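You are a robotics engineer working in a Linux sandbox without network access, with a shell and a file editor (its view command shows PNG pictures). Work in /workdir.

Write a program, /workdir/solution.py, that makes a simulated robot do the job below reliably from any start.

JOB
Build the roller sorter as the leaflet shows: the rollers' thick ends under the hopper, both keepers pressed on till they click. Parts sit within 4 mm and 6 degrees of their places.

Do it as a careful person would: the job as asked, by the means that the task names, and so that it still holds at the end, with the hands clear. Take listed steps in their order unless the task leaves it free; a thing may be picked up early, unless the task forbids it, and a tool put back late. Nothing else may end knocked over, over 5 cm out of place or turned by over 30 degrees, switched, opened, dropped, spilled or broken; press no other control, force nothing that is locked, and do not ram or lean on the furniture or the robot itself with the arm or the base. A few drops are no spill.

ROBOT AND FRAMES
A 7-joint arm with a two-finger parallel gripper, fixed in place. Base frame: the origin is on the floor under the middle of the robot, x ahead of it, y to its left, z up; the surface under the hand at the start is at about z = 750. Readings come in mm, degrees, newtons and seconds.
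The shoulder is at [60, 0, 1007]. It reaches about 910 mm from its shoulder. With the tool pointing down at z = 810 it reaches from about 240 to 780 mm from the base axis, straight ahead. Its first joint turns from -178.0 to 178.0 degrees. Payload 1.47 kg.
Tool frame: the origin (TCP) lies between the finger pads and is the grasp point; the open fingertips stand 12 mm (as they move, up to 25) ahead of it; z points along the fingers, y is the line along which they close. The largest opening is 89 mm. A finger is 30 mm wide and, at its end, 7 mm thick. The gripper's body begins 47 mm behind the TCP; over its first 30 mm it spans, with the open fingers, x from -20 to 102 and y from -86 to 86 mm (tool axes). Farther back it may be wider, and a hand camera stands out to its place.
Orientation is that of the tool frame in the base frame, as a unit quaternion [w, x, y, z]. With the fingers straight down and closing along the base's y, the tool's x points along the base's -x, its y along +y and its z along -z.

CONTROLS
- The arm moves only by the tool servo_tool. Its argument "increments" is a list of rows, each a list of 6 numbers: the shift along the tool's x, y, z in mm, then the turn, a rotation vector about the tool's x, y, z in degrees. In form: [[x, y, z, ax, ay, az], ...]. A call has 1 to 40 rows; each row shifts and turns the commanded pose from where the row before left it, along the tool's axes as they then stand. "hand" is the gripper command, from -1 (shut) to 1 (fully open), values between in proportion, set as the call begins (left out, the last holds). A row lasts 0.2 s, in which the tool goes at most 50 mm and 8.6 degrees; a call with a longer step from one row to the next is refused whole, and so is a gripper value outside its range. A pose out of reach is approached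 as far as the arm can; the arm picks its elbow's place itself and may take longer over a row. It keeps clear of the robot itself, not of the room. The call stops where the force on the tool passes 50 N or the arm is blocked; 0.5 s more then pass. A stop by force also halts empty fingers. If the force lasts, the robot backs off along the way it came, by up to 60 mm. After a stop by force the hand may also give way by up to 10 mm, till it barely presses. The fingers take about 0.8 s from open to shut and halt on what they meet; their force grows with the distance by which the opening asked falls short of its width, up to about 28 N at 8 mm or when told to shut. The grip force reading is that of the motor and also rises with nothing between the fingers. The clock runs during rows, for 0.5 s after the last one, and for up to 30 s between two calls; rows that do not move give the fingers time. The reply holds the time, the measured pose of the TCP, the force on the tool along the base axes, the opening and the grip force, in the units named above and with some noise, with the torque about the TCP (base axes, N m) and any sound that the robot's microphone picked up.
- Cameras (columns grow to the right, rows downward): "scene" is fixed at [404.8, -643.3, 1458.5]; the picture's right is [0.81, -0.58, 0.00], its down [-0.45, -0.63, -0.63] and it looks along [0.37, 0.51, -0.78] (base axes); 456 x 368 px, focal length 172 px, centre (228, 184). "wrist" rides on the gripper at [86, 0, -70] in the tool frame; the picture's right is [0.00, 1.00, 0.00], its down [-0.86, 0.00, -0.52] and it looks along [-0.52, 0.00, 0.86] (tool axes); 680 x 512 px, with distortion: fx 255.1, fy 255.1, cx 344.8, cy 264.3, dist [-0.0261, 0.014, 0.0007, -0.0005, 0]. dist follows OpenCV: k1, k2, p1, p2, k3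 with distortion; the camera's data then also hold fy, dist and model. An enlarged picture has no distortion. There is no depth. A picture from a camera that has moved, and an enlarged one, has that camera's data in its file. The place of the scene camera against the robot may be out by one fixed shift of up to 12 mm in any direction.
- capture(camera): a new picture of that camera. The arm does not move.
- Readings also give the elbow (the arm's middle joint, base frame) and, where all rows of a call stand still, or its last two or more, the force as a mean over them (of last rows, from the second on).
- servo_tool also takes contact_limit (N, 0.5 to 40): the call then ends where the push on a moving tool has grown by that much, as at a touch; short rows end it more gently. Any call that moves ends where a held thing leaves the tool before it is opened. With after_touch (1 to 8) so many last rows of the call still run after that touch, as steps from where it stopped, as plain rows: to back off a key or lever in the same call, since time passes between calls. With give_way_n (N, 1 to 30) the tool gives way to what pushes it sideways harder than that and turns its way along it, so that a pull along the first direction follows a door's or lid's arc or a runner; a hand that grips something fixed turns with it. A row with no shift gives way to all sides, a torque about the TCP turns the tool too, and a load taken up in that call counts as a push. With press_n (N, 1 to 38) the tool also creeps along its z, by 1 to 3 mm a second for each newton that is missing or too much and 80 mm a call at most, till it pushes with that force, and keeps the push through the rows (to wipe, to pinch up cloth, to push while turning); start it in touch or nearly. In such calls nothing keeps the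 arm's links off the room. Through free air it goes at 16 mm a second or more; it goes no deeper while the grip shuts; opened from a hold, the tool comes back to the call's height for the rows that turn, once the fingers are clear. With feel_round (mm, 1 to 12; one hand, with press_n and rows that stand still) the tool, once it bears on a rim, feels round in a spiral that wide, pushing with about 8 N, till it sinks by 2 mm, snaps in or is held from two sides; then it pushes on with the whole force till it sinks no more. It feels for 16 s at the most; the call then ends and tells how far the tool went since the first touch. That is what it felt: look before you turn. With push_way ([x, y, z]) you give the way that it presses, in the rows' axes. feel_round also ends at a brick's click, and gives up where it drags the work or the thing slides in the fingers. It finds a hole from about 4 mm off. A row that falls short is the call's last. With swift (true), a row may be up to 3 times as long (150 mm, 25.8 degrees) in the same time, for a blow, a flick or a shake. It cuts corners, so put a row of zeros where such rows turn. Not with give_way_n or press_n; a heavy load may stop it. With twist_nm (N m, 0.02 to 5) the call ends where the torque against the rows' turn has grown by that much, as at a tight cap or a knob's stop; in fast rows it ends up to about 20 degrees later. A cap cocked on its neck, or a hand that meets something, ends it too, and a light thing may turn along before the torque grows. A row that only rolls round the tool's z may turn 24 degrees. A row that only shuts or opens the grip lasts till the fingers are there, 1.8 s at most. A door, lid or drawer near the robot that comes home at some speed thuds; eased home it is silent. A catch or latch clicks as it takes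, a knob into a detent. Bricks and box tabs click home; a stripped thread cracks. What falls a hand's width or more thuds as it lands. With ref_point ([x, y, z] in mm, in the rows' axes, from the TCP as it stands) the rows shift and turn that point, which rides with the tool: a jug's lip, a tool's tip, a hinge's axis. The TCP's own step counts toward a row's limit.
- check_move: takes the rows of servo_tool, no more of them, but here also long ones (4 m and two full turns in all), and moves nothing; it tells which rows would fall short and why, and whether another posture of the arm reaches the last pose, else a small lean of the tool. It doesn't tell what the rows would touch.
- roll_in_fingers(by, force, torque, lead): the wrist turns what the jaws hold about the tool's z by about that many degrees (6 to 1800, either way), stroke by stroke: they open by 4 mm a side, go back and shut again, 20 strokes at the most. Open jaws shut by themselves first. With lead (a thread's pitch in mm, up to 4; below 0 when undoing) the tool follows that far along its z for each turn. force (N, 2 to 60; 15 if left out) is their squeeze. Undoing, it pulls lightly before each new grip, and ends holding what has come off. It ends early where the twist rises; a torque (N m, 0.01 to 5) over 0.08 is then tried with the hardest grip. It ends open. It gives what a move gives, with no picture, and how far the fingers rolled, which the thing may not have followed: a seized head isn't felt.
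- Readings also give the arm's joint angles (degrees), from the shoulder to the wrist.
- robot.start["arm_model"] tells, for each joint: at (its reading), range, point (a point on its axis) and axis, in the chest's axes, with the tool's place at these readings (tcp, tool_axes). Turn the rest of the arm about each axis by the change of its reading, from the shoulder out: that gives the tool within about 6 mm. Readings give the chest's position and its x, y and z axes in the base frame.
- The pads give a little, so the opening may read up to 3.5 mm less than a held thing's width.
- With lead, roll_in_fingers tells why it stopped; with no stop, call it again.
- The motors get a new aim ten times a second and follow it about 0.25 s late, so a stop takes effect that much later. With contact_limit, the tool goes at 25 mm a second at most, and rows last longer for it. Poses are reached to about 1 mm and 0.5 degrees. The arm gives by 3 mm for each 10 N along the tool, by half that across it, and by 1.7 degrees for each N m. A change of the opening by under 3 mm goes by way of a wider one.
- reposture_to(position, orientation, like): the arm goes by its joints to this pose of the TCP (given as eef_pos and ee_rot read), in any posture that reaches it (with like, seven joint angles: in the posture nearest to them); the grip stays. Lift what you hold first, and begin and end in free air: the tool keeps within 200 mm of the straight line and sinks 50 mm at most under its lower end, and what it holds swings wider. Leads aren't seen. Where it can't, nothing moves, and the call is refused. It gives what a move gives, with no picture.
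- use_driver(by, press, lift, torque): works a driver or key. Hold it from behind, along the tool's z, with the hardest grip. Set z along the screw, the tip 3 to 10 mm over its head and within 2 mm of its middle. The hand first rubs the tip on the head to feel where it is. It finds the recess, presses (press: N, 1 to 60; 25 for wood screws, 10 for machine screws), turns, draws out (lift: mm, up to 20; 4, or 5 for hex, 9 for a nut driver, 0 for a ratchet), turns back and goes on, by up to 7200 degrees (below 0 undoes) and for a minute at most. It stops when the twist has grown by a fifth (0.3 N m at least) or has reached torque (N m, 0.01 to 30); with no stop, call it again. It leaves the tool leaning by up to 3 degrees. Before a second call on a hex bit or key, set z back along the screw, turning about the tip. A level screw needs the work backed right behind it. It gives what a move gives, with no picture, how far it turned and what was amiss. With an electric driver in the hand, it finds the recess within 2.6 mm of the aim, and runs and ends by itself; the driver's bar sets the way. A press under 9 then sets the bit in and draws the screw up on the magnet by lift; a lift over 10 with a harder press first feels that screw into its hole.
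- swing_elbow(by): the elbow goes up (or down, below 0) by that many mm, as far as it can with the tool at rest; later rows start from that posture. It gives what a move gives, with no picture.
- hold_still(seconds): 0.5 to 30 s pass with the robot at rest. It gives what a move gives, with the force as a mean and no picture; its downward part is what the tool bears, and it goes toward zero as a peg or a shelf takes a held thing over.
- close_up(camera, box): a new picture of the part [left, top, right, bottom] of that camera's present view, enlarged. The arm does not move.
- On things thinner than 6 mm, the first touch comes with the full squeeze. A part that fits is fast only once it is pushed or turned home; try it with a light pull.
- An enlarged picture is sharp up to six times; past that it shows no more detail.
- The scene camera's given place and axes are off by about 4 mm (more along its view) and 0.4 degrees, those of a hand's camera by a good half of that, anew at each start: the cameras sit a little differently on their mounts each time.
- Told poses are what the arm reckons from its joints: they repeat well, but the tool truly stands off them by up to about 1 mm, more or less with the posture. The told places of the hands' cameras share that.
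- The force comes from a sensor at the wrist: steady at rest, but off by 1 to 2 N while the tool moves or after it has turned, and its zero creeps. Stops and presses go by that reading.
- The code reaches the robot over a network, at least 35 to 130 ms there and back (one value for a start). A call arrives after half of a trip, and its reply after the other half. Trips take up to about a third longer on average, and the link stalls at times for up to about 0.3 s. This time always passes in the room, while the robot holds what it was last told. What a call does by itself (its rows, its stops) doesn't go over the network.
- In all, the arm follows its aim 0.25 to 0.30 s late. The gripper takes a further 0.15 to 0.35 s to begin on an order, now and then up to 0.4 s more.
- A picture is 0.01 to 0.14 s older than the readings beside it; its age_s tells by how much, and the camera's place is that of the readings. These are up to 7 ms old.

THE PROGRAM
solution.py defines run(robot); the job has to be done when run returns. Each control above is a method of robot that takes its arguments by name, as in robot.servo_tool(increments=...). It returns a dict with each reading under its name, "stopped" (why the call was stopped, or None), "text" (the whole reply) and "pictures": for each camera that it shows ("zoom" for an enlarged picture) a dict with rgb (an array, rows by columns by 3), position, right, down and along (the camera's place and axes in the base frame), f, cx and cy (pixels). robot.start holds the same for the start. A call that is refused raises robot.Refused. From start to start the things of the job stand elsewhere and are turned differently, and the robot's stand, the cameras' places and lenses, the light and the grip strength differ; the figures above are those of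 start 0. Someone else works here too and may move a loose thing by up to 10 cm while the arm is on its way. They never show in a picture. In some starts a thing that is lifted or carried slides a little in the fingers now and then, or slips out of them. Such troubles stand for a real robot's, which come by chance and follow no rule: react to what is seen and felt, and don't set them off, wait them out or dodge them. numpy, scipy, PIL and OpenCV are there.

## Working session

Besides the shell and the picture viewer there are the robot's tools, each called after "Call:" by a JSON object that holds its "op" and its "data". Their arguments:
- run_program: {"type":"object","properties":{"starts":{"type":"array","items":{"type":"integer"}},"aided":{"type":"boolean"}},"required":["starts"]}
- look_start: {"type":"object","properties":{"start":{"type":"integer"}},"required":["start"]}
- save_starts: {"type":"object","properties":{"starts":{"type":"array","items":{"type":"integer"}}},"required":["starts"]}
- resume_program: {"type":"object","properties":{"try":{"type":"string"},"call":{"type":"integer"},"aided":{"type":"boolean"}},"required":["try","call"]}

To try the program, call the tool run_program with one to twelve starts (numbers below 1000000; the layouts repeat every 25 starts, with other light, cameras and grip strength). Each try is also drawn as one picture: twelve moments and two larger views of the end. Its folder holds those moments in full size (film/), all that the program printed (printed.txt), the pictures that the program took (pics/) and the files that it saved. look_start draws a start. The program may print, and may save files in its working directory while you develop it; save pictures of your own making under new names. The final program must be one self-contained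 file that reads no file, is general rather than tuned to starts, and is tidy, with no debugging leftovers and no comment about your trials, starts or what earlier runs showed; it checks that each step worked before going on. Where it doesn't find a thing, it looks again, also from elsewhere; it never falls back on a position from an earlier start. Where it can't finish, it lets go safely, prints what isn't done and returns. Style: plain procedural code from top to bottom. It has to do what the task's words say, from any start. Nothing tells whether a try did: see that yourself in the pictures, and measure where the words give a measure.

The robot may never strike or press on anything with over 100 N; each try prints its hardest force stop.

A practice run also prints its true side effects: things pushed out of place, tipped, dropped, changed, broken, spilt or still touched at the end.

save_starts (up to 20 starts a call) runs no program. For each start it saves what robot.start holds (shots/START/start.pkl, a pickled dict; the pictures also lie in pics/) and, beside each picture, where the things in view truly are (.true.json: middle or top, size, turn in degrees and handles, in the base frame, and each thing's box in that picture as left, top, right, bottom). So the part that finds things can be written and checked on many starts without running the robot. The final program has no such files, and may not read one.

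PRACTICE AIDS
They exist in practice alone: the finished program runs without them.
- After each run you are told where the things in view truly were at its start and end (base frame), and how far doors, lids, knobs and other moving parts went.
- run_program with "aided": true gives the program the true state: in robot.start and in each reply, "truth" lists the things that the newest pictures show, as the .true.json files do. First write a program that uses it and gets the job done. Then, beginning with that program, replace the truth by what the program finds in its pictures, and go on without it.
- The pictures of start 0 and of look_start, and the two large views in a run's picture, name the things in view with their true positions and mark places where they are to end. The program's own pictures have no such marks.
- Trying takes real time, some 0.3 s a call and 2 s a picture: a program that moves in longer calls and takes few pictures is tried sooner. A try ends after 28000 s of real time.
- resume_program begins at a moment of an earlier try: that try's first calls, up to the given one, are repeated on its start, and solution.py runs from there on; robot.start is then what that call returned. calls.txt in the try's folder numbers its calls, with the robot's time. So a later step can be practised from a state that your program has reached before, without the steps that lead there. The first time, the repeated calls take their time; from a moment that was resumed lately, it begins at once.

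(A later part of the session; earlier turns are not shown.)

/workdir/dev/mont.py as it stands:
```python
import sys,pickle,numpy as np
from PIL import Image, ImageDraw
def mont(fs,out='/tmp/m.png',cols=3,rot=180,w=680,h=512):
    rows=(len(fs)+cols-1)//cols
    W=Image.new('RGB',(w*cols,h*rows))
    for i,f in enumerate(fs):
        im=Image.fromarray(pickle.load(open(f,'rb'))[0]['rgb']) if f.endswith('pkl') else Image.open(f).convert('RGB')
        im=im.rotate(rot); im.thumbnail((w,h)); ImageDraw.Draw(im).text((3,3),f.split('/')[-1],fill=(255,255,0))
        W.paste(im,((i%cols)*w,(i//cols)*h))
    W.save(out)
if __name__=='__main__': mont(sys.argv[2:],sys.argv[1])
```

Call:
{"op": "run_program", "data": {"starts": [7]}}

```text
start 7: the program ran to its end; ended at 172 s after 141 calls; force stops 0; side effects: none; picture: runs/004_start7/film.png
truly, at the start (base frame, mm): sorter bed middle [489.0, 88.0, 817.0], turned -153.0 degrees; red catch cup middle [768.0, -383.0, 771.0], turned -3.0 degrees; green catch cup middle [433.0, -330.0, 771.0], turned 90.0 degrees; yellow catch cup middle [579.0, -386.0, 771.0], turned -159.0 degrees; end frame middle [688.0, 303.0, 796.0], turned -100.0 degrees; bronze bearing middle [664.0, 487.0, 760.0], turned 126.0 degrees; bronze bearing middle [453.0, 257.0, 760.0], turned 179.0 degrees; end frame middle [566.0, 287.0, 796.0], turned -56.0 degrees; bronze bearing middle [567.0, 411.0, 760.0], turned 73.0 degrees; bronze bearing middle [690.0, 175.0, 760.0], turned 170.0 degrees; stepped roller middle [660.0, -133.0, 773.0], turned 110.0 degrees; stepped roller middle [681.0, -191.0, 773.0], turned 110.0 degrees; blue hopper middle [379.0, 369.0, 772.0], turned 118.0 degrees; orange keeper middle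 [820.0, 160.0, 756.0], turned -146.0 degrees; orange keeper middle [842.0, 329.0, 756.0], turned -30.0 degrees
truly, at the end (base frame, mm): sorter bed middle [489.0, 88.0, 817.0], turned -153.0 degrees; red catch cup middle [768.0, -383.0, 771.0], turned -3.0 degrees; green catch cup middle [433.0, -330.0, 771.0], turned 90.0 degrees; yellow catch cup middle [579.0, -386.0, 771.0], turned -159.0 degrees; end frame middle [688.0, 303.0, 796.0], turned -100.0 degrees; bronze bearing middle [664.0, 487.0, 760.0], turned 126.0 degrees; bronze bearing middle [453.0, 257.0, 760.0], turned 179.0 degrees; end frame middle [566.0, 287.0, 796.0], turned -56.0 degrees; bronze bearing middle [567.0, 411.0, 760.0], turned 73.0 degrees; bronze bearing middle [690.0, 175.0, 760.0], turned 170.0 degrees; stepped roller middle [660.0, -133.0, 773.0], turned 110.0 degrees; stepped roller middle [681.0, -191.0, 773.0], turned 110.0 degrees; blue hopper middle [379.0, 369.0, 772.0], turned 118.0 degrees; orange keeper middle [820.0, 160.0, 756.0], turned -146.0 degrees; roller rest middle [676.0, -159.0, 763.0], turned 20.0 degrees
: 0.1
joint angles: [-46.3, 15.6, 2.8, 72.0, -1.0, 92.3, -133.6]
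elbow: [150.9, -92.0, 1274.7]
joints allow a turn about the tool's z of: [320.0, -40.0]
chest position: [0.0, -0.1, 1007.0]
chest axes: [[1.0, 0.0, 0.0], [0.0, 1.0, 0.0], [0.0, 0.0, 1.0]]
rep [ 450. -100.  950.] -> [450.1, -99.7, 950.1] None [-14.4 -11.6   0.  132.3   0.   59.4 -14.4] [-17.8, -11.7, 3.3, 132.3, 0.8, 59.3, -14.9] dt 3.2 rot [-0.   -0.11 -0.11] [ 0.1  0.2 -0. ]
1 88.8 0.1 145.2
0.6 70.8 0.0 146.5
0.2 53.5 0.0 147.8
-0.2 35.5 0.1 149.1
-0.5 22.8 0.0 150.4
-1 0.0 22.9 151.8
[ 0.04 -0.04  0.19] [0. 0. 0.] [0. 0. 0.] [-0.2, 0.0, 0.9]
[ 0.1  -0.54  0.36] [-0.2  0.1  1.3] [0. 0. 0.] [-0.2, 0.0, 0.8]
[ 3.91  2.84 -2.11] [ 4.4  2.3 -2.4] [0. 0. 0.] [-0.3, -0.2, 0.5]
[-12.65  -6.23   0.41] [-12.4  -6.1  -0.1] [0. 0. 0.] [-0.4, 0.0, 0.9]
[-0. -0. -0.] [-0.3  0.1  0.2] [0. 0. 0.] [-0.1, -0.1, 0.7]
[-0.22 -0.16 -0.09] [ 0.  -0.1  0. ] [0. 0. 0.] [-0.2, -0.1, 0.6]
[ 0.41  1.04 -0.13] [0. 0. 0.] [0. 0. 0.] [-0.2, -0.2, 0.7]
[ 4.1  -2.    1.05] [ 4.2 -1.2  1. ] [0. 0. 0.] [-0.4, 0.0, 0.6]
[ 9.03  0.94 -7.43] [ 9.4  0.6 -7.4] [0. 0. 0.] [0.0, -0.1, 1.1]
[-0. -0.  0.] [-0.2 -0.1 -0.2] [0. 0. 0.] [-0.3, 0.0, 1.1]
[-0.3  -0.06 -0.05] [0.1 0.  0. ] [0. 0. 0.] [-0.4, 0.0, 1.1]
[0.54 0.21 0.36] [-0.1  0.   1.1] [0. 0. 0.] [-0.4, 0.0, 1.1]
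[-1.96 -0.39  2.35] [-2.5  0.3  1.8] [0. 0. 0.] [-0.4, 0.1, 1.0]
[ 14.93 -12.59  15.14] [ 15.4 -12.9  15.3] [ 0.11 -0.   -0.  ] [-0.9, 0.0, 0.9]
[0. 0. 0.] [0. 0. 0.] [-0.11  0.    0.  ] [-0.8, 0.0, 0.8]
[-0.09  0.44  0.59] [0. 0. 0.] [0. 0. 0.] [-0.8, 0.0, 0.9]
[1.8  1.32 0.36] [1.2 1.7 1.1] [0. 0. 0.] [-0.3, 0.1, 1.0]
[-3.62 -0.01  1.97] [-3.1  0.3  1.9] [0. 0. 0.] [-0.6, 0.1, 0.7]
[-12.88   3.95   4.3 ] [-12.3   4.    4.4] [0. 0. 0.] [-0.5, 0.2, 1.0]
[ 0. -0. -0.] [ 0.3 -0.2  0.2] [0. 0. 0.] [-0.3, 0.4, 0.9]
[-0.13 -0.35  0.52] [-0.8 -1.1 -0.1] [0. 0. 0.] [-0.5, 0.0, 1.0]
[-0.5   0.33 -0.26] [-0.6  0.8  0. ] [0. 0. 0.] [-0.3, 0.0, 1.0]
[4.75 3.96 1.9 ] [5.3 4.3 2. ] [0. 0. 0.] [-0.7, -0.2, 0.9]
[-22.04   0.52   6.84] [-22.3   0.1   6.9] [-0.   -0.11  0.  ] [-0.8, 0.2, 0.8]
[ 0. -0.  0.] [-0.1  0.1  0. ] [ 0.    0.11 -0.  ] [-0.4, 0.0, 1.0]
{'stopped': None, 'text': 'would fall short: row 1 (row 1: the arm is stretched; short by 196.0 mm and 0.0 degrees; no clear posture reaches the last pose from here)', 'would fall short': 'row 1 (row 1: the arm is stretched; short by 196.0 mm and 0.0 degrees; no clear posture reaches the last pose from here)', 'pictures': {}}
```

```bash
cd /workdir; R=$(ls -d runs/*start7|tail -1); cut -c1-260 $R/printed.txt | grep -v '^chest\|^elbow\|^torque' | tail -150;  python3 dev/mont.py /tmp/m.png $R/hop*.pkl;  python3 dev/mont.py /tmp/m2.png $R/roll*.pkl;  python3 dev/mont.py /tmp/m3.png $R/grip*.pkl $R/fing{0,3,5}.pkl
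```

```text
go [379.  344.1 891. ] -> [379.5, 344.1, 891.4] None [-0.3, -0.6, 0.4] 88.8 [42.1, -2.4, 0.3, 138.7, 36.8, 31.6, -77.4] []
go [379.5 344.1 980. ] -> [379.5, 344.0, 980.3] None [-0.4, 0.2, 0.9] 88.8 [39.9, -11.1, 0.6, 132.7, 27.0, 44.8, -66.5] []
rep [336.7 346.5 980. ] -> [336.2, 346.6, 979.5] None [  53.2  -11.9    0.   130.    -5.3   52.9 -151.9] [49.7, -12.0, 3.4, 130.3, -4.4, 52.6, -152.5] dt 2.5 rot [ 0.11 -0.02 -0.  ] [-0.5  0.2 -0.5]
go [336.7 346.5 883.7] -> [337.9, 346.2, 884.4] None [-0.1, 0.4, 0.1] 88.8 [48.9, -3.7, 3.8, 138.6, -6.6, 36.3, -150.2] []
go [337.9 346.2 980. ] -> [337.4, 345.8, 979.9] None [-0.1, 0.0, 0.1] 88.8 [48.9, -12.0, 3.9, 130.1, -4.2, 52.8, -152.8] []
rep [401.5 326.7 980. ] -> [401.2, 326.9, 980.3] None [ 39.4  -1.4   0.  117.3  11.1  62.6  96.5] [31.2, -1.6, 8.3, 117.4, 11.1, 62.5, 96.6] dt 5.6 rot [-0.1  -0.17 -0.09] [-0.2  0.   0.1]
go [401.5 326.7 883.7] -> [401.4, 326.5, 883.6] None [-0.3, 0.2, 0.8] 88.8 [31.2, 5.4, 8.9, 126.0, 12.6, 47.3, 93.7] []
go [401.4 326.5 980. ] -> [401.2, 327.1, 979.8] None [-0.7, 0.2, 0.8] 88.8 [30.5, -1.5, 8.8, 117.4, 11.6, 62.5, 96.2] []
rep [421.3 391.5 980. ] -> [421.1, 391.6, 980.1] None [45.9 19.7  0.  87.8  3.1 82.  17.3] [45.3, 19.7, 0.9, 87.8, 2.6, 81.9, 17.5] dt 2.3 rot [-0.16 -0.22  0.15] [0.3 0.2 0.4]
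go [421.3 391.5 883.7] -> [421.1, 391.7, 884.0] None [-0.5, 0.3, 0.7] 88.8 [44.7, 23.9, 1.5, 97.8, 3.0, 67.9, 16.8] []
go [421.1 391.7 980. ] -> [420.6, 391.1, 979.8] None [-0.8, -0.4, 0.5] 88.8 [44.2, 19.7, 2.0, 88.0, 2.7, 81.9, 17.6] []
rep [356.5 411.3 980. ] -> [356.3, 411.9, 979.9] None [ 58.   10.5   0.  101.3  -9.   73.4 -57. ] [52.6, 10.6, 5.9, 101.3, -10.1, 73.5, -56.5] dt 2.3 rot [0.12 0.04 0.27] [ 0.3 -0.4 -0.4]
go [356.5 411.3 883.7] -> [357.1, 410.3, 884.2] None [-0.1, 0.3, 1.1] 88.8 [56.1, 15.9, 1.6, 110.2, -10.5, 59.6, -54.2] []
go [357.1 410.3 980. ] -> [356.7, 409.7, 980.3] None [-0.7, 0.2, 0.5] 88.8 [55.3, 10.4, 2.7, 101.3, -9.4, 73.7, -56.5] []
rep [465.8  74.6 992.1] -> [465.9, 74.4, 992.0] None [ 12.9  -0.    0.  111.1  -4.4  83.3 164. ] [27.8, 0.0, -15.0, 111.1, -4.3, 83.3, 163.7] dt 5.1 rot [0.19 0.17 0.14] [ 0.1 -0.2 -0.3]
go [465.8  74.6 992.1] -> [465.7, 75.0, 992.6] None [-0.2, 0.2, 0.2] 88.8 [27.9, -0.3, -14.9, 111.3, -4.5, 83.1, 164.5] []
go [465.7  75.  992.6] -> [465.7, 74.8, 992.5] None [-0.2, 0.0, 0.2] 88.8 [27.9, -0.3, -14.9, 111.3, -4.5, 83.1, 164.5] []
rep [502.4  64.8 992.1] -> [502.2, 64.5, 992.3] None [ 14.9  -8.3   0.  123.7 -16.5  61.7  82.5] [14.3, -8.4, 0.6, 123.7, -16.5, 61.7, 82.1] dt 2.4 rot [-0.05 -0.07  0.36] [ 0.  -0.1  0.3]
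go [502.4  64.8 992.1] -> [502.3, 64.7, 992.3] None [-0.5, 0.1, 0.9] 88.8 [14.3, -8.2, 0.7, 123.5, -16.5, 61.9, 82.7] []
go [502.3  64.7 992.3] -> [502.3, 64.6, 992.2] None [-0.5, 0.1, 0.7] 88.8 [14.3, -8.2, 0.7, 123.5, -16.5, 61.9, 82.7] []
rep [512.2 101.4 992.1] -> [512.1, 102.1, 991.8] None [ 10.7 -12.    0.  130.    6.6  48.  -23. ] [10.8, -12.1, 0.0, 130.2, 6.5, 47.7, -22.9] dt 2.9 rot [-0.02 -0.24 -0.07] [ 0.1 -0.6 -0.2]
go [512.2 101.4 992.1] -> [512.5, 100.4, 992.9] None [-0.6, 0.0, 0.7] 88.8 [10.8, -11.9, -0.3, 129.7, 6.9, 48.4, -23.3] []
go [512.5 100.4 992.9] -> [512.5, 100.5, 992.7] None [-0.6, 0.1, 0.8] 88.8 [10.8, -11.9, -0.3, 129.7, 6.9, 48.4, -23.3] []
rep [475.6 111.2 992.1] -> [475.3, 110.9, 992.3] None [   7.8   -4.3    0.   117.5   14.5   73.1 -117.2] [16.4, -4.4, -8.4, 117.6, 14.0, 73.0, -116.9] dt 2.7 rot [ 0.08 -0.06  0.08] [-0.2  0.2 -0.3]
go [475.6 111.2 992.1] -> [476.0, 111.7, 992.4] None [-0.3, 0.1, 0.6] 88.8 [16.4, -4.3, -8.3, 117.4, 14.0, 73.0, -116.7] []
go [476.  111.7 992.4] -> [475.9, 111.6, 992.4] None [-0.3, 0.0, 0.5] 88.8 [16.4, -4.3, -8.3, 117.4, 14.0, 73.0, -116.7] []
rep [446.7  14.7 980. ] -> [446.7, 14.5, 980.0] None [  2.2 -16.3   0.  131.6   0.   64.7 122.2] [-0.2, -16.5, 2.1, 131.8, 0.8, 64.5, 121.6] dt 5.4 rot [ 0.17 -0.3  -0.25] [-0.3  0.1 -0.1]
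go [446.7  14.7 977.5] -> [446.9, 14.6, 978.0] None [-0.3, -0.2, 0.9] 88.8 [-0.1, -16.1, 2.3, 131.7, 0.4, 64.5, 121.5] []
go [446.9  14.6 980. ] -> [446.8, 14.8, 979.1] None [-0.3, -0.1, 1.0] 88.8 [-0.2, -16.2, 2.3, 131.6, 0.4, 64.7, 121.5] []
rep [531.3 161.3 980. ] -> [531.1, 161.4, 980.2] None [ 18.9   4.9   0.  108.9   0.   66.2 -41.1] [14.4, 4.9, 4.7, 108.9, -0.6, 66.2, -40.8] dt 4.0 rot [-0.1  -0.06  0.16] [ 0.1 -0.2  0.3]
go [531.3 161.3 977.5] -> [531.2, 161.5, 977.6] None [-0.4, 0.0, 1.0] 88.8 [14.4, 5.0, 4.7, 109.2, -0.6, 65.8, -40.7] []
go [531.2 161.5 980. ] -> [531.2, 161.6, 980.0] None [-0.7, 0.1, 0.6] 88.8 [14.4, 4.9, 4.7, 109.0, -0.6, 66.0, -40.7] []
rep [ 604.1 -186.   980. ] -> [604.1, -186.0, 980.2] None [-12.8  43.7   0.   51.2 -13.7 106.  145.9] [-11.3, 44.0, -2.9, 50.7, -12.0, 106.2, 145.2] dt 4.4 rot [ 0.01  0.09 -0.2 ] [0.3 0.4 0.5]
go [ 604.1 -186.   892. ] -> [604.0, -186.2, 892.6] None [-0.1, 0.0, 0.6] 88.8 [-11.3, 43.3, -3.2, 66.1, -11.4, 91.5, 147.5] []
go [ 604.  -186.2  980. ] -> [604.4, -185.6, 980.8] None [-0.8, -0.1, 0.9] 88.8 [-10.5, 43.5, -4.5, 51.6, -11.0, 105.4, 144.3] []
rep [ 572.2 -171.1  980. ] -> [572.6, -171.1, 979.7] None [-11.4   4.    0.  115.3 -27.9  50.5  74.6] [-14.8, 4.2, 3.5, 115.2, -28.2, 50.6, 74.9] dt 3.0 rot [ 0.04 -0.01 -0.14] [ 0.1  0.1 -0.3]
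go [ 572.2 -171.1  892. ] -> [572.1, -171.5, 892.4] None [-0.6, -0.1, 0.9] 88.8 [-14.5, 11.0, 1.8, 121.2, -34.9, 39.2, 83.2] []
go [ 572.1 -171.5  980. ] -> [571.2, -170.9, 979.5] None [-0.9, 0.2, 0.7] 88.8 [-14.2, 3.9, 2.8, 115.5, -28.0, 50.5, 74.8] []
rep [ 589.2 -217.9  980. ] -> [589.6, -218.0, 979.9] None [ -29.6   38.9    0.    59.5   16.2  100.6 -139.2] [-30.4, 39.1, 1.5, 59.3, 15.3, 100.6, -138.8] dt 5.1 rot [-0.06  0.13  0.05] [-0.1 -0.1  0.1]
go [ 589.2 -217.9  892. ] -> [589.6, -217.0, 892.1] None [-0.1, 0.0, 0.6] 88.8 [-30.2, 40.2, 1.7, 71.7, 15.1, 87.6, -141.9] []
go [ 589.6 -217.   980. ] -> [588.8, -218.5, 979.8] None [-0.5, 0.3, 0.2] 88.8 [-31.0, 38.8, 2.4, 59.9, 14.7, 100.2, -138.5] []
rep [ 593.7 -230.1  980. ] -> [593.5, -230.2, 980.8] None [-24.7  24.6   0.   81.6   3.6  77.4  44.4] [-22.8, 24.4, -2.6, 81.8, 4.8, 77.2, 43.9] dt 4.4 rot [-0.02 -0.22 -0.19] [ 0.1 -0.2 -0.1]
go [ 593.7 -230.1  888.5] -> [593.8, -231.0, 887.3] None [-0.6, -0.2, 1.3] 88.8 [-22.6, 28.5, -2.7, 91.0, 5.5, 64.4, 42.2] []
go [ 593.8 -231.   980. ] -> [592.9, -229.8, 979.9] None [-0.4, -0.1, 0.4] 88.8 [-22.3, 24.7, -3.2, 81.4, 5.1, 77.8, 43.2] []
rep [ 545.  -207.5  980. ] -> [544.9, -207.5, 979.9] None [-24.5   7.8   0.  106.2   4.   62.4 133.8] [-20.6, 7.8, -4.2, 106.3, 4.9, 62.4, 133.1] dt 2.5 rot [ 0.2  -0.2  -0.05] [0.4 0.7 0.1]
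go [ 545.  -207.5  888.5] -> [544.9, -207.9, 888.2] None [-0.3, 0.1, 0.3] 88.8 [-24.2, 13.4, -0.1, 114.6, 4.3, 48.5, 132.9] []
go [ 544.9 -207.9  980. ] -> [544.9, -207.8, 979.7] None [-0.3, -0.1, 0.5] 88.8 [-23.6, 7.9, -0.9, 106.2, 3.7, 62.4, 133.8] []
no ik [ 732.0606821  -139.42232061  980.        ]
go [ 544.9 -207.8  980. ] -> [544.8, -208.0, 980.6] None [-0.3, 0.0, 0.4] 88.8 [-23.6, 7.9, -0.9, 106.1, 3.8, 62.6, 133.8] []
rep [ 750.  -147.8  980. ] -> [750.3, -147.7, 979.2] None [-9.2 52.5  0.  38.2 -8.8 84.4 61.4] [-9.3, 53.4, 0.3, 36.8, -8.8, 85.2, 61.1] dt 2.2 rot [0.08 0.15 0.19] [-0.   0.  -0.6]
go [ 750.  -147.8  913. ] -> [750.0, -147.6, 914.2] None [-0.4, -0.2, 0.5] 88.8 [-9.3, 49.5, 0.0, 54.3, -9.2, 71.5, 63.2] []
go [ 750.  -147.6  980. ] -> [749.5, -147.7, 979.3] None [-0.3, -0.2, 0.9] 88.8 [-9.0, 51.9, -0.4, 39.5, -8.4, 83.7, 61.2] []
no ik [ 740.41767939 -121.5006821   980.        ]
go [ 749.5 -147.7  980. ] -> [750.4, -148.4, 980.7] None [-0.5, -0.1, 0.7] 88.8 [-9.0, 52.7, -0.4, 37.8, -8.4, 84.5, 61.1] []
no ik [ 762.21189994 -181.37981095  980.        ]
go [ 750.4 -148.4 1000. ] -> [749.7, -147.9, 999.4] None [0.0, 0.0, 0.3] 88.8 [-8.7, 58.2, -1.4, 24.7, -7.5, 91.9, 59.9] []
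[ 224.6 -643.  1458.6]
rep [ 450. -380. 1120.] -> [450.1, -380.3, 1120.6] None [-44.3  15.6   0.   72.    0.   92.4  45.8] [-42.9, 15.5, -1.8, 72.1, 0.5, 92.2, 45.5] dt 1.7 rot [-0.08 -0.08 -0.08] [-0.1 -0.2  0. ]
time: 122.5
eef_pos: [450.3, -380.3, 1120.4]
ee_rot: [0.0, -0.707, 0.708, 0.0]
contact_force: [-0.3, 0.0, 0.6]
mean force: [-0.22, 0.03, 0.67]
grip_width: 88.8
grasp_force: 0.1
joint angles: [-42.8, 15.7, -1.8, 71.8, 0.4, 92.5, 45.5]
joints allow a turn about the tool's z of: [130.0, -220.0]
rep [ 450. -380. 1120.] -> [450.3, -380.2, 1120.4] None [-44.3  15.6   0.   72.    0.   92.4  45.8] [-42.8, 15.7, -1.8, 71.8, 0.4, 92.5, 45.5] dt 0.9 rot [-0.16  0.   -0.08] [0.  0.2 0.1]
time: 125.8
eef_pos: [450.3, -380.2, 1120.4]
ee_rot: [0.0, -0.707, 0.708, 0.0]
contact_force: [-0.3, 0.0, 0.7]
mean force: [-0.25, 0.05, 0.71]
grip_width: 44.8
grasp_force: 0.1
joint angles: [-42.8, 15.7, -1.8, 71.8, 0.4, 92.5, 45.5]
joints allow a turn about the tool's z of: [130.0, -220.0]
rep [ 450. -380. 1120.] -> [450.3, -380.2, 1120.4] None [-44.3  15.6   0.   72.    0.   92.4  45.8] [-42.8, 15.7, -1.8, 71.8, 0.4, 92.5, 45.5] dt 0.9 rot [-0.16  0.   -0.08] [0.  0.2 0.1]
time: 129.1
eef_pos: [450.3, -380.2, 1120.4]
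ee_rot: [-0.001, -0.707, 0.708, -0.001]
contact_force: [-0.2, 0.2, 0.7]
mean force: [-0.24, 0.14, 0.68]
grip_width: 0.0
grasp_force: 21.9
joint angles: [-42.8, 15.7, -1.8, 71.8, 0.4, 92.5, 45.5]
joints allow a turn about the tool's z of: [130.0, -220.0]
rep [ 450. -380. 1120.] -> [450.3, -380.2, 1120.5] None [-44.3  15.6   0.   72.    0.   92.4 -44.2] [-44.6, 15.5, 0.4, 72.1, -0.1, 92.2, -44.2] dt 2.7 rot [-0.11 -0.11  0.  ] [-0.1 -0.1  0.1]
time: 133.4
eef_pos: [450.3, -380.2, 1120.4]
ee_rot: [0.001, 1.0, -0.001, 0.001]
contact_force: [-0.1, 0.2, 1.0]
mean force: [-0.2, 0.31, 1.0]
grip_width: 0.0
grasp_force: 22.1
joint angles: [-44.6, 15.5, 0.4, 72.1, -0.1, 92.2, -44.1]
joints allow a turn about the tool's z of: [220.0, -130.0]
rep [ 450. -380. 1120.] -> [450.3, -380.2, 1120.4] None [-44.3  15.6   0.   72.    0.   92.4 -44.2] [-44.6, 15.5, 0.4, 72.1, -0.1, 92.2, -44.1] dt 0.9 rot [-0.11 -0.11 -0.11] [-0.1 -0.1  0.2]
time: 136.9
eef_pos: [450.3, -380.2, 1120.4]
ee_rot: [0.001, 1.0, -0.001, 0.001]
contact_force: [-0.1, 0.1, 1.1]
mean force: [-0.17, 0.19, 1.02]
grip_width: 88.8
grasp_force: 0.1
joint angles: [-44.6, 15.5, 0.4, 72.1, -0.1, 92.2, -44.1]
joints allow a turn about the tool's z of: [220.0, -130.0]
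rep [ 450. -380. 1120.] -> [450.5, -379.6, 1120.9] None [ -44.3   15.6    0.    72.     0.    92.4 -134.3] [-46.3, 15.6, 2.8, 72.0, -1.0, 92.3, -133.7] dt 2.6 rot [-0.32  0.    0.16] [ 0.1 -0.2 -0.6]
time: 141.2
eef_pos: [450.3, -379.8, 1120.8]
ee_rot: [0.001, 0.707, 0.707, -0.002]
contact_force: [-0.5, 0.1, 0.9]
mean force: [-0.5, 0.01, 0.92]
grip_width: 88.8
grasp_force: 0.1
joint angles: [-46.3, 15.6, 2.8, 72.0, -1.0, 92.3, -133.6]
joints allow a turn about the tool's z of: [320.0, -40.0]
rep [ 450. -100.  950.] -> [450.1, -99.7, 950.1] None [-14.4 -11.6   0.  132.3   0.   59.4 -14.4] [-17.8, -11.7, 3.3, 132.3, 0.8, 59.3, -14.9] dt 3.2 rot [-0.   -0.11 -0.11] [ 0.1  0.2 -0. ]
1 88.8 0.1 145.2
0.6 70.8 0.0 146.5
0.2 53.5 0.0 147.8
-0.2 35.5 0.1 149.1
-0.5 22.8 0.0 150.4
-1 0.0 22.9 151.8
[ 0.04 -0.04  0.19] [0. 0. 0.] [0. 0. 0.] [-0.2, 0.0, 0.9]
[ 0.1  -0.54  0.36] [-0.2  0.1  1.3] [0. 0. 0.] [-0.2, 0.0, 0.8]
[ 3.91  2.84 -2.11] [ 4.4  2.3 -2.4] [0. 0. 0.] [-0.3, -0.2, 0.5]
[-12.65  -6.23   0.41] [-12.4  -6.1  -0.1] [0. 0. 0.] [-0.4, 0.0, 0.9]
[-0. -0. -0.] [-0.3  0.1  0.2] [0. 0. 0.] [-0.1, -0.1, 0.7]
[-0.22 -0.16 -0.09] [ 0.  -0.1  0. ] [0. 0. 0.] [-0.2, -0.1, 0.6]
[ 0.41  1.04 -0.13] [0. 0. 0.] [0. 0. 0.] [-0.2, -0.2, 0.7]
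[ 4.1  -2.    1.05] [ 4.2 -1.2  1. ] [0. 0. 0.] [-0.4, 0.0, 0.6]
[ 9.03  0.94 -7.43] [ 9.4  0.6 -7.4] [0. 0. 0.] [0.0, -0.1, 1.1]
[-0. -0.  0.] [-0.2 -0.1 -0.2] [0. 0. 0.] [-0.3, 0.0, 1.1]
[-0.3  -0.06 -0.05] [0.1 0.  0. ] [0. 0. 0.] [-0.4, 0.0, 1.1]
[0.54 0.21 0.36] [-0.1  0.   1.1] [0. 0. 0.] [-0.4, 0.0, 1.1]
[-1.96 -0.39  2.35] [-2.5  0.3  1.8] [0. 0. 0.] [-0.4, 0.1, 1.0]
[ 14.93 -12.59  15.14] [ 15.4 -12.9  15.3] [ 0.11 -0.   -0.  ] [-0.9, 0.0, 0.9]
[0. 0. 0.] [0. 0. 0.] [-0.11  0.    0.  ] [-0.8, 0.0, 0.8]
[-0.09  0.44  0.59] [0. 0. 0.] [0. 0. 0.] [-0.8, 0.0, 0.9]
[1.8  1.32 0.36] [1.2 1.7 1.1] [0. 0. 0.] [-0.3, 0.1, 1.0]
[-3.62 -0.01  1.97] [-3.1  0.3  1.9] [0. 0. 0.] [-0.6, 0.1, 0.7]
[-12.88   3.95   4.3 ] [-12.3   4.    4.4] [0. 0. 0.] [-0.5, 0.2, 1.0]
[ 0. -0. -0.] [ 0.3 -0.2  0.2] [0. 0. 0.] [-0.3, 0.4, 0.9]
[-0.13 -0.35  0.52] [-0.8 -1.1 -0.1] [0. 0. 0.] [-0.5, 0.0, 1.0]
[-0.5   0.33 -0.26] [-0.6  0.8  0. ] [0. 0. 0.] [-0.3, 0.0, 1.0]
[4.75 3.96 1.9 ] [5.3 4.3 2. ] [0. 0. 0.] [-0.7, -0.2, 0.9]
[-22.04   0.52   6.84] [-22.3   0.1   6.9] [-0.   -0.11  0.  ] [-0.8, 0.2, 0.8]
[ 0. -0.  0.] [-0.1  0.1  0. ] [ 0.    0.11 -0.  ] [-0.4, 0.0, 1.0]
{'stopped': None, 'text': 'would fall short: row 1 (row 1: the arm is stretched; short by 196.0 mm and 0.0 degrees; no clear posture reaches the last pose from here)', 'would fall short': 'row 1 (row 1: the arm is stretched; short by 196.0 mm and 0.0 degrees; 
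```

View /tmp/m.png

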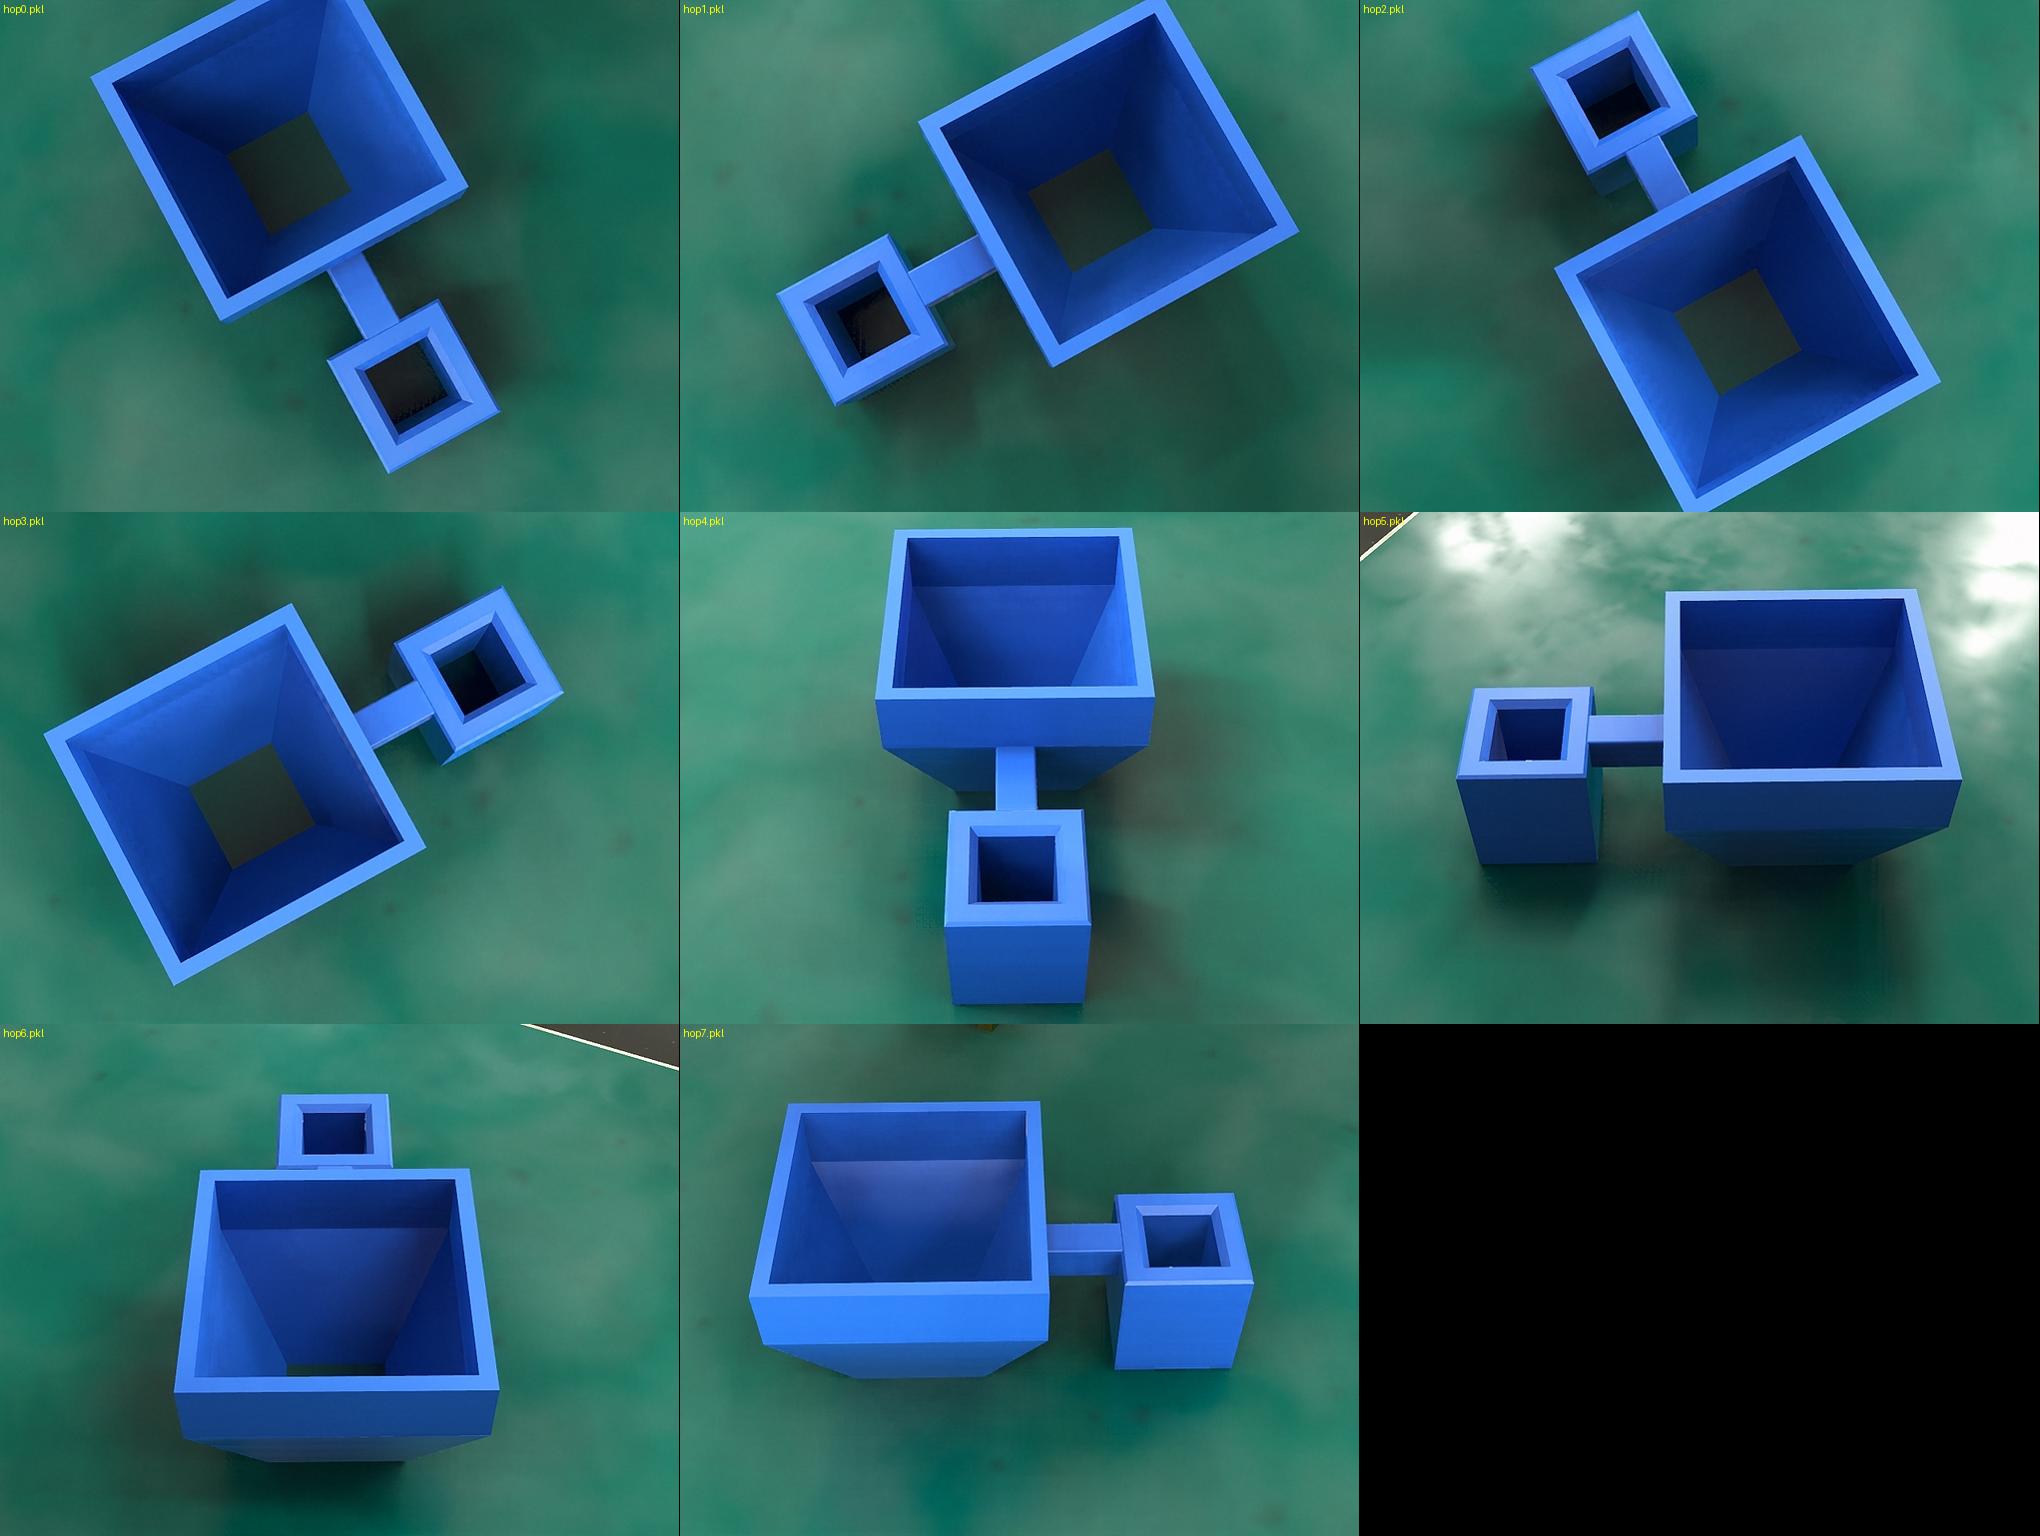

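View /tmp/m2.png

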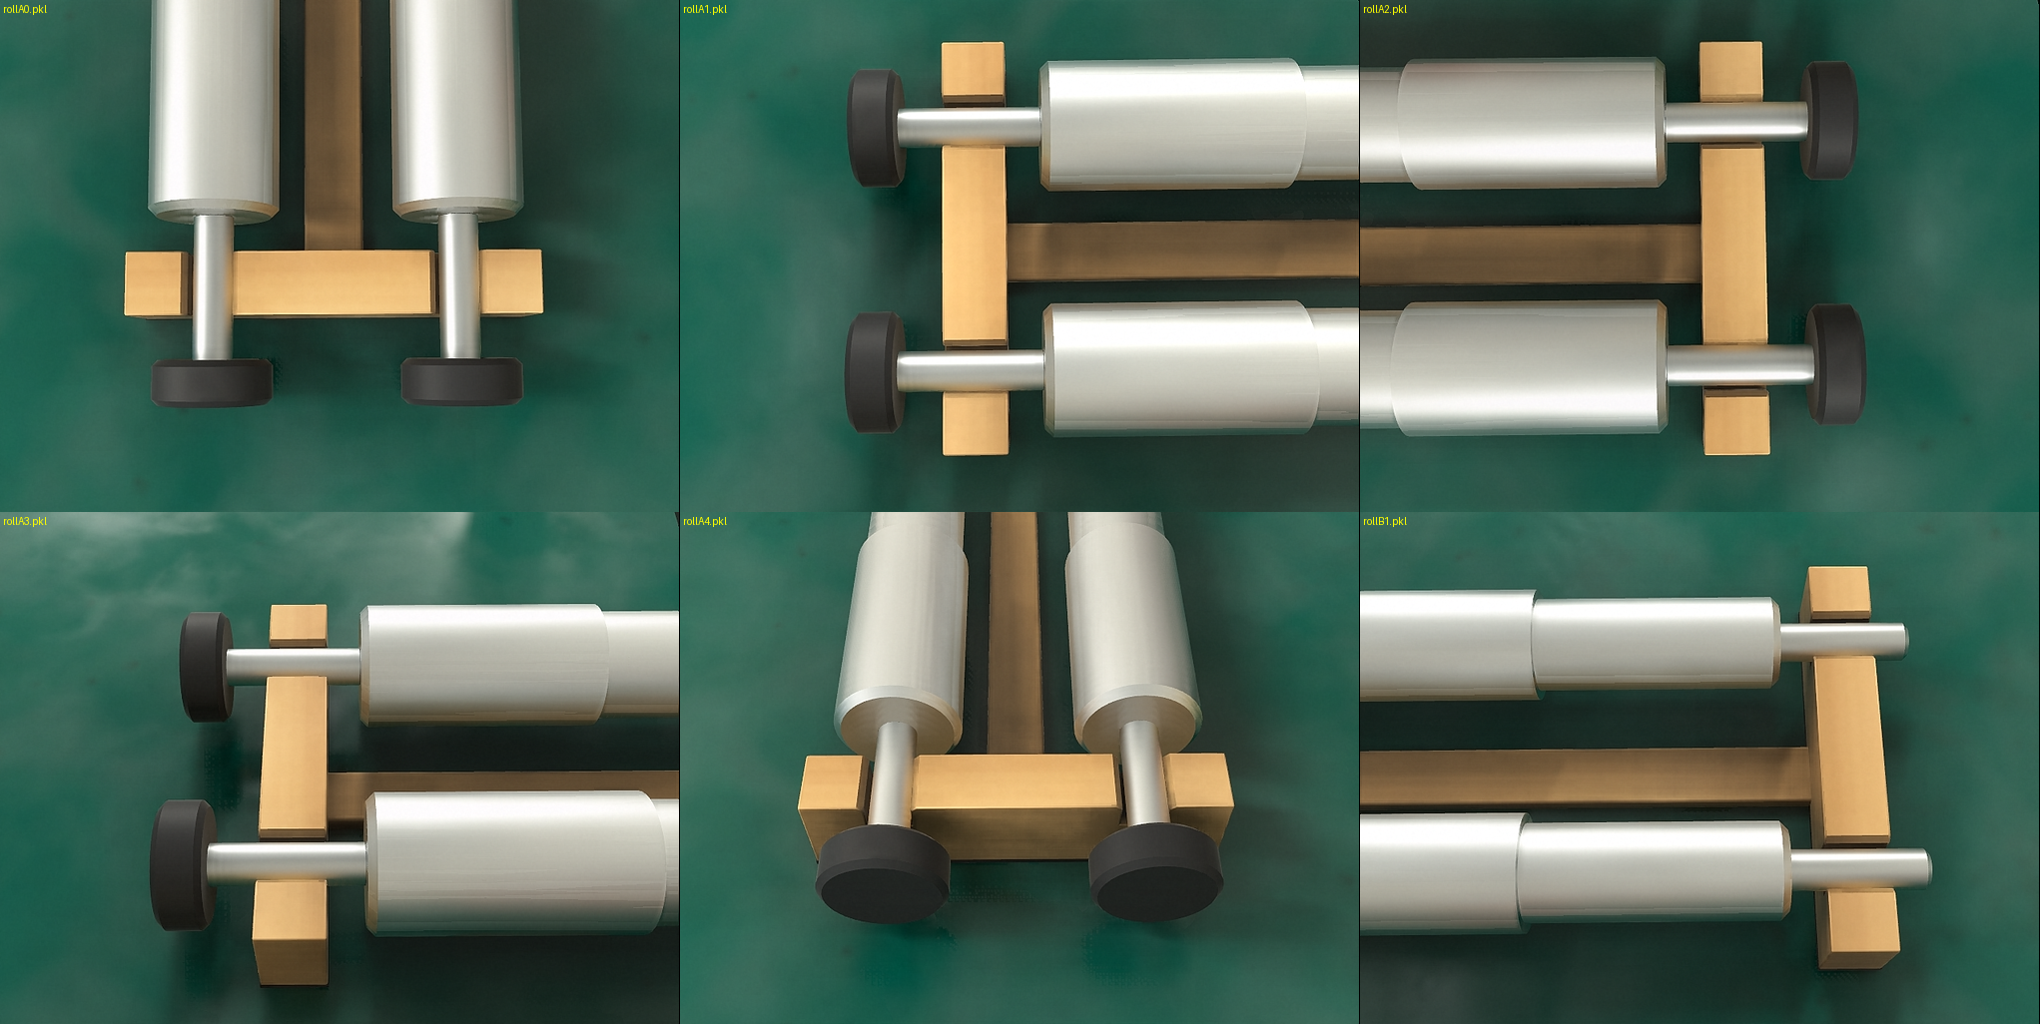

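View /tmp/m3.png

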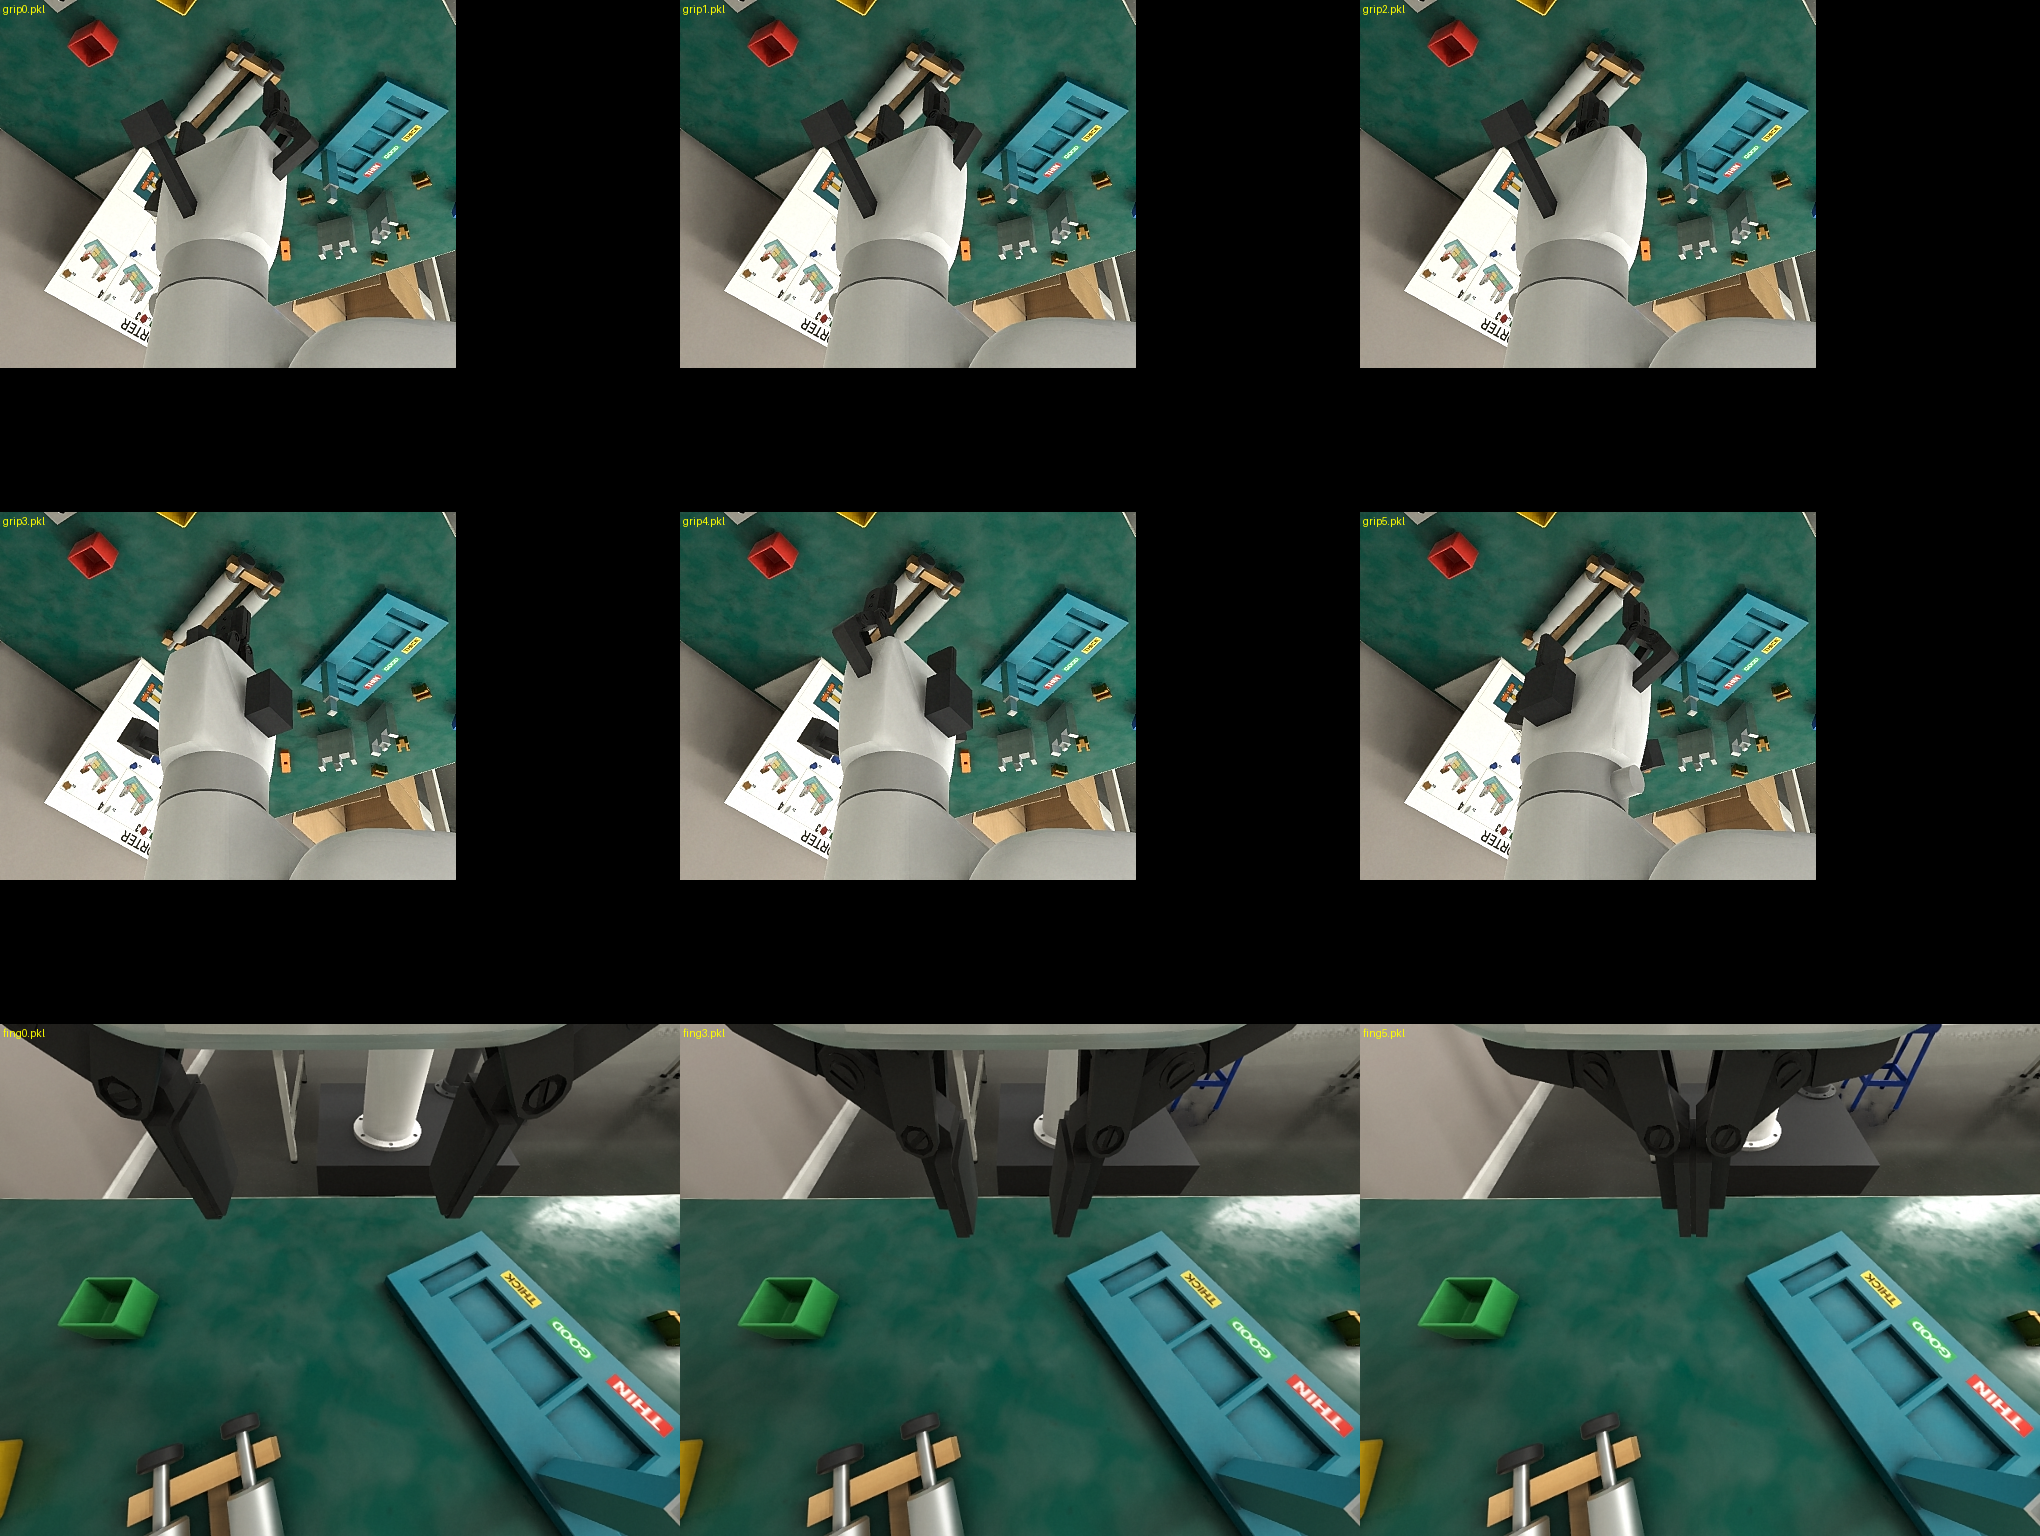

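```bash
cd /workdir; python3 - <<'EOF'
import pickle,cv2,numpy as np
p=pickle.load(open('/workdir/runs/003_start0/leaf8.pkl','rb'))[0]
im=np.ascontiguousarray(p['rgb'][::-1,::-1])
g=im[:,:,0].astype(float)
def line(pts):
    pts=np.array(pts); c=pts.mean(0); d=np.linalg.svd(pts-c)[2][0]; n=np.array([-d[1],d[0]]); return np.r_[n,-n@c]
def ex(y,a,b):
    d=np.abs(np.diff(g[y,a:b]))**3; return (a+.5+(d*np.arange(len(d))).sum()/d.sum(),y)
def ey(x,a,b):
    d=np.abs(np.diff(g[a:b,x]))**3; return (x,a+.5+(d*np.arange(len(d))).sum()/d.sum())
L=line([ex(y,55,95) for y in list(range(172,225))+list(range(390,445))]); R=line([ex(y,660,680) for y in range(172,290)])
T=line([ey(x,155,175) for x in range(300,650)]); B=line([ey(x,445,468) for x in range(100,650)])
c=[np.cross(a,b) for a,b in [(L,T),(R,T),(R,B),(L,B)]]; c=np.float32([v[:2]/v[2] for v in c]); print(c)
k=6.5
H=cv2.getPerspectiveTransform(c,np.float32([[5,8],[295,8],[295,152],[5,152]])*k)
o=cv2.warpPerspective(im,H,(int(300*k),int(160*k)),flags=cv2.INTER_CUBIC)
o=np.clip(o*1.4,0,255).astype(np.uint8)
for x in range(-140,141,10):
    X=int((x+150)*k); cv2.line(o,(X,int(78*k)),(X,int(82*k)),(255,0,255),1); cv2.putText(o,str(x),(X-15,25),0,.5,(0,0,0)); cv2.line(o,(X,30),(X,60),(255,0,255),1)
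for y in range(-70,71,10):
    Y=int((80-y)*k); cv2.putText(o,str(y),(0,Y),0,.5,(0,0,0)); cv2.line(o,(20,Y),(60,Y),(255,0,255),1)
cv2.imwrite('/tmp/m.png',o[:,:,::-1])
EOF
```

```text
[[ 88.40849 163.26013]
 [667.12103 163.03026]
 [689.09796 459.45148]
 [ 69.68896 456.7307 ]]
```

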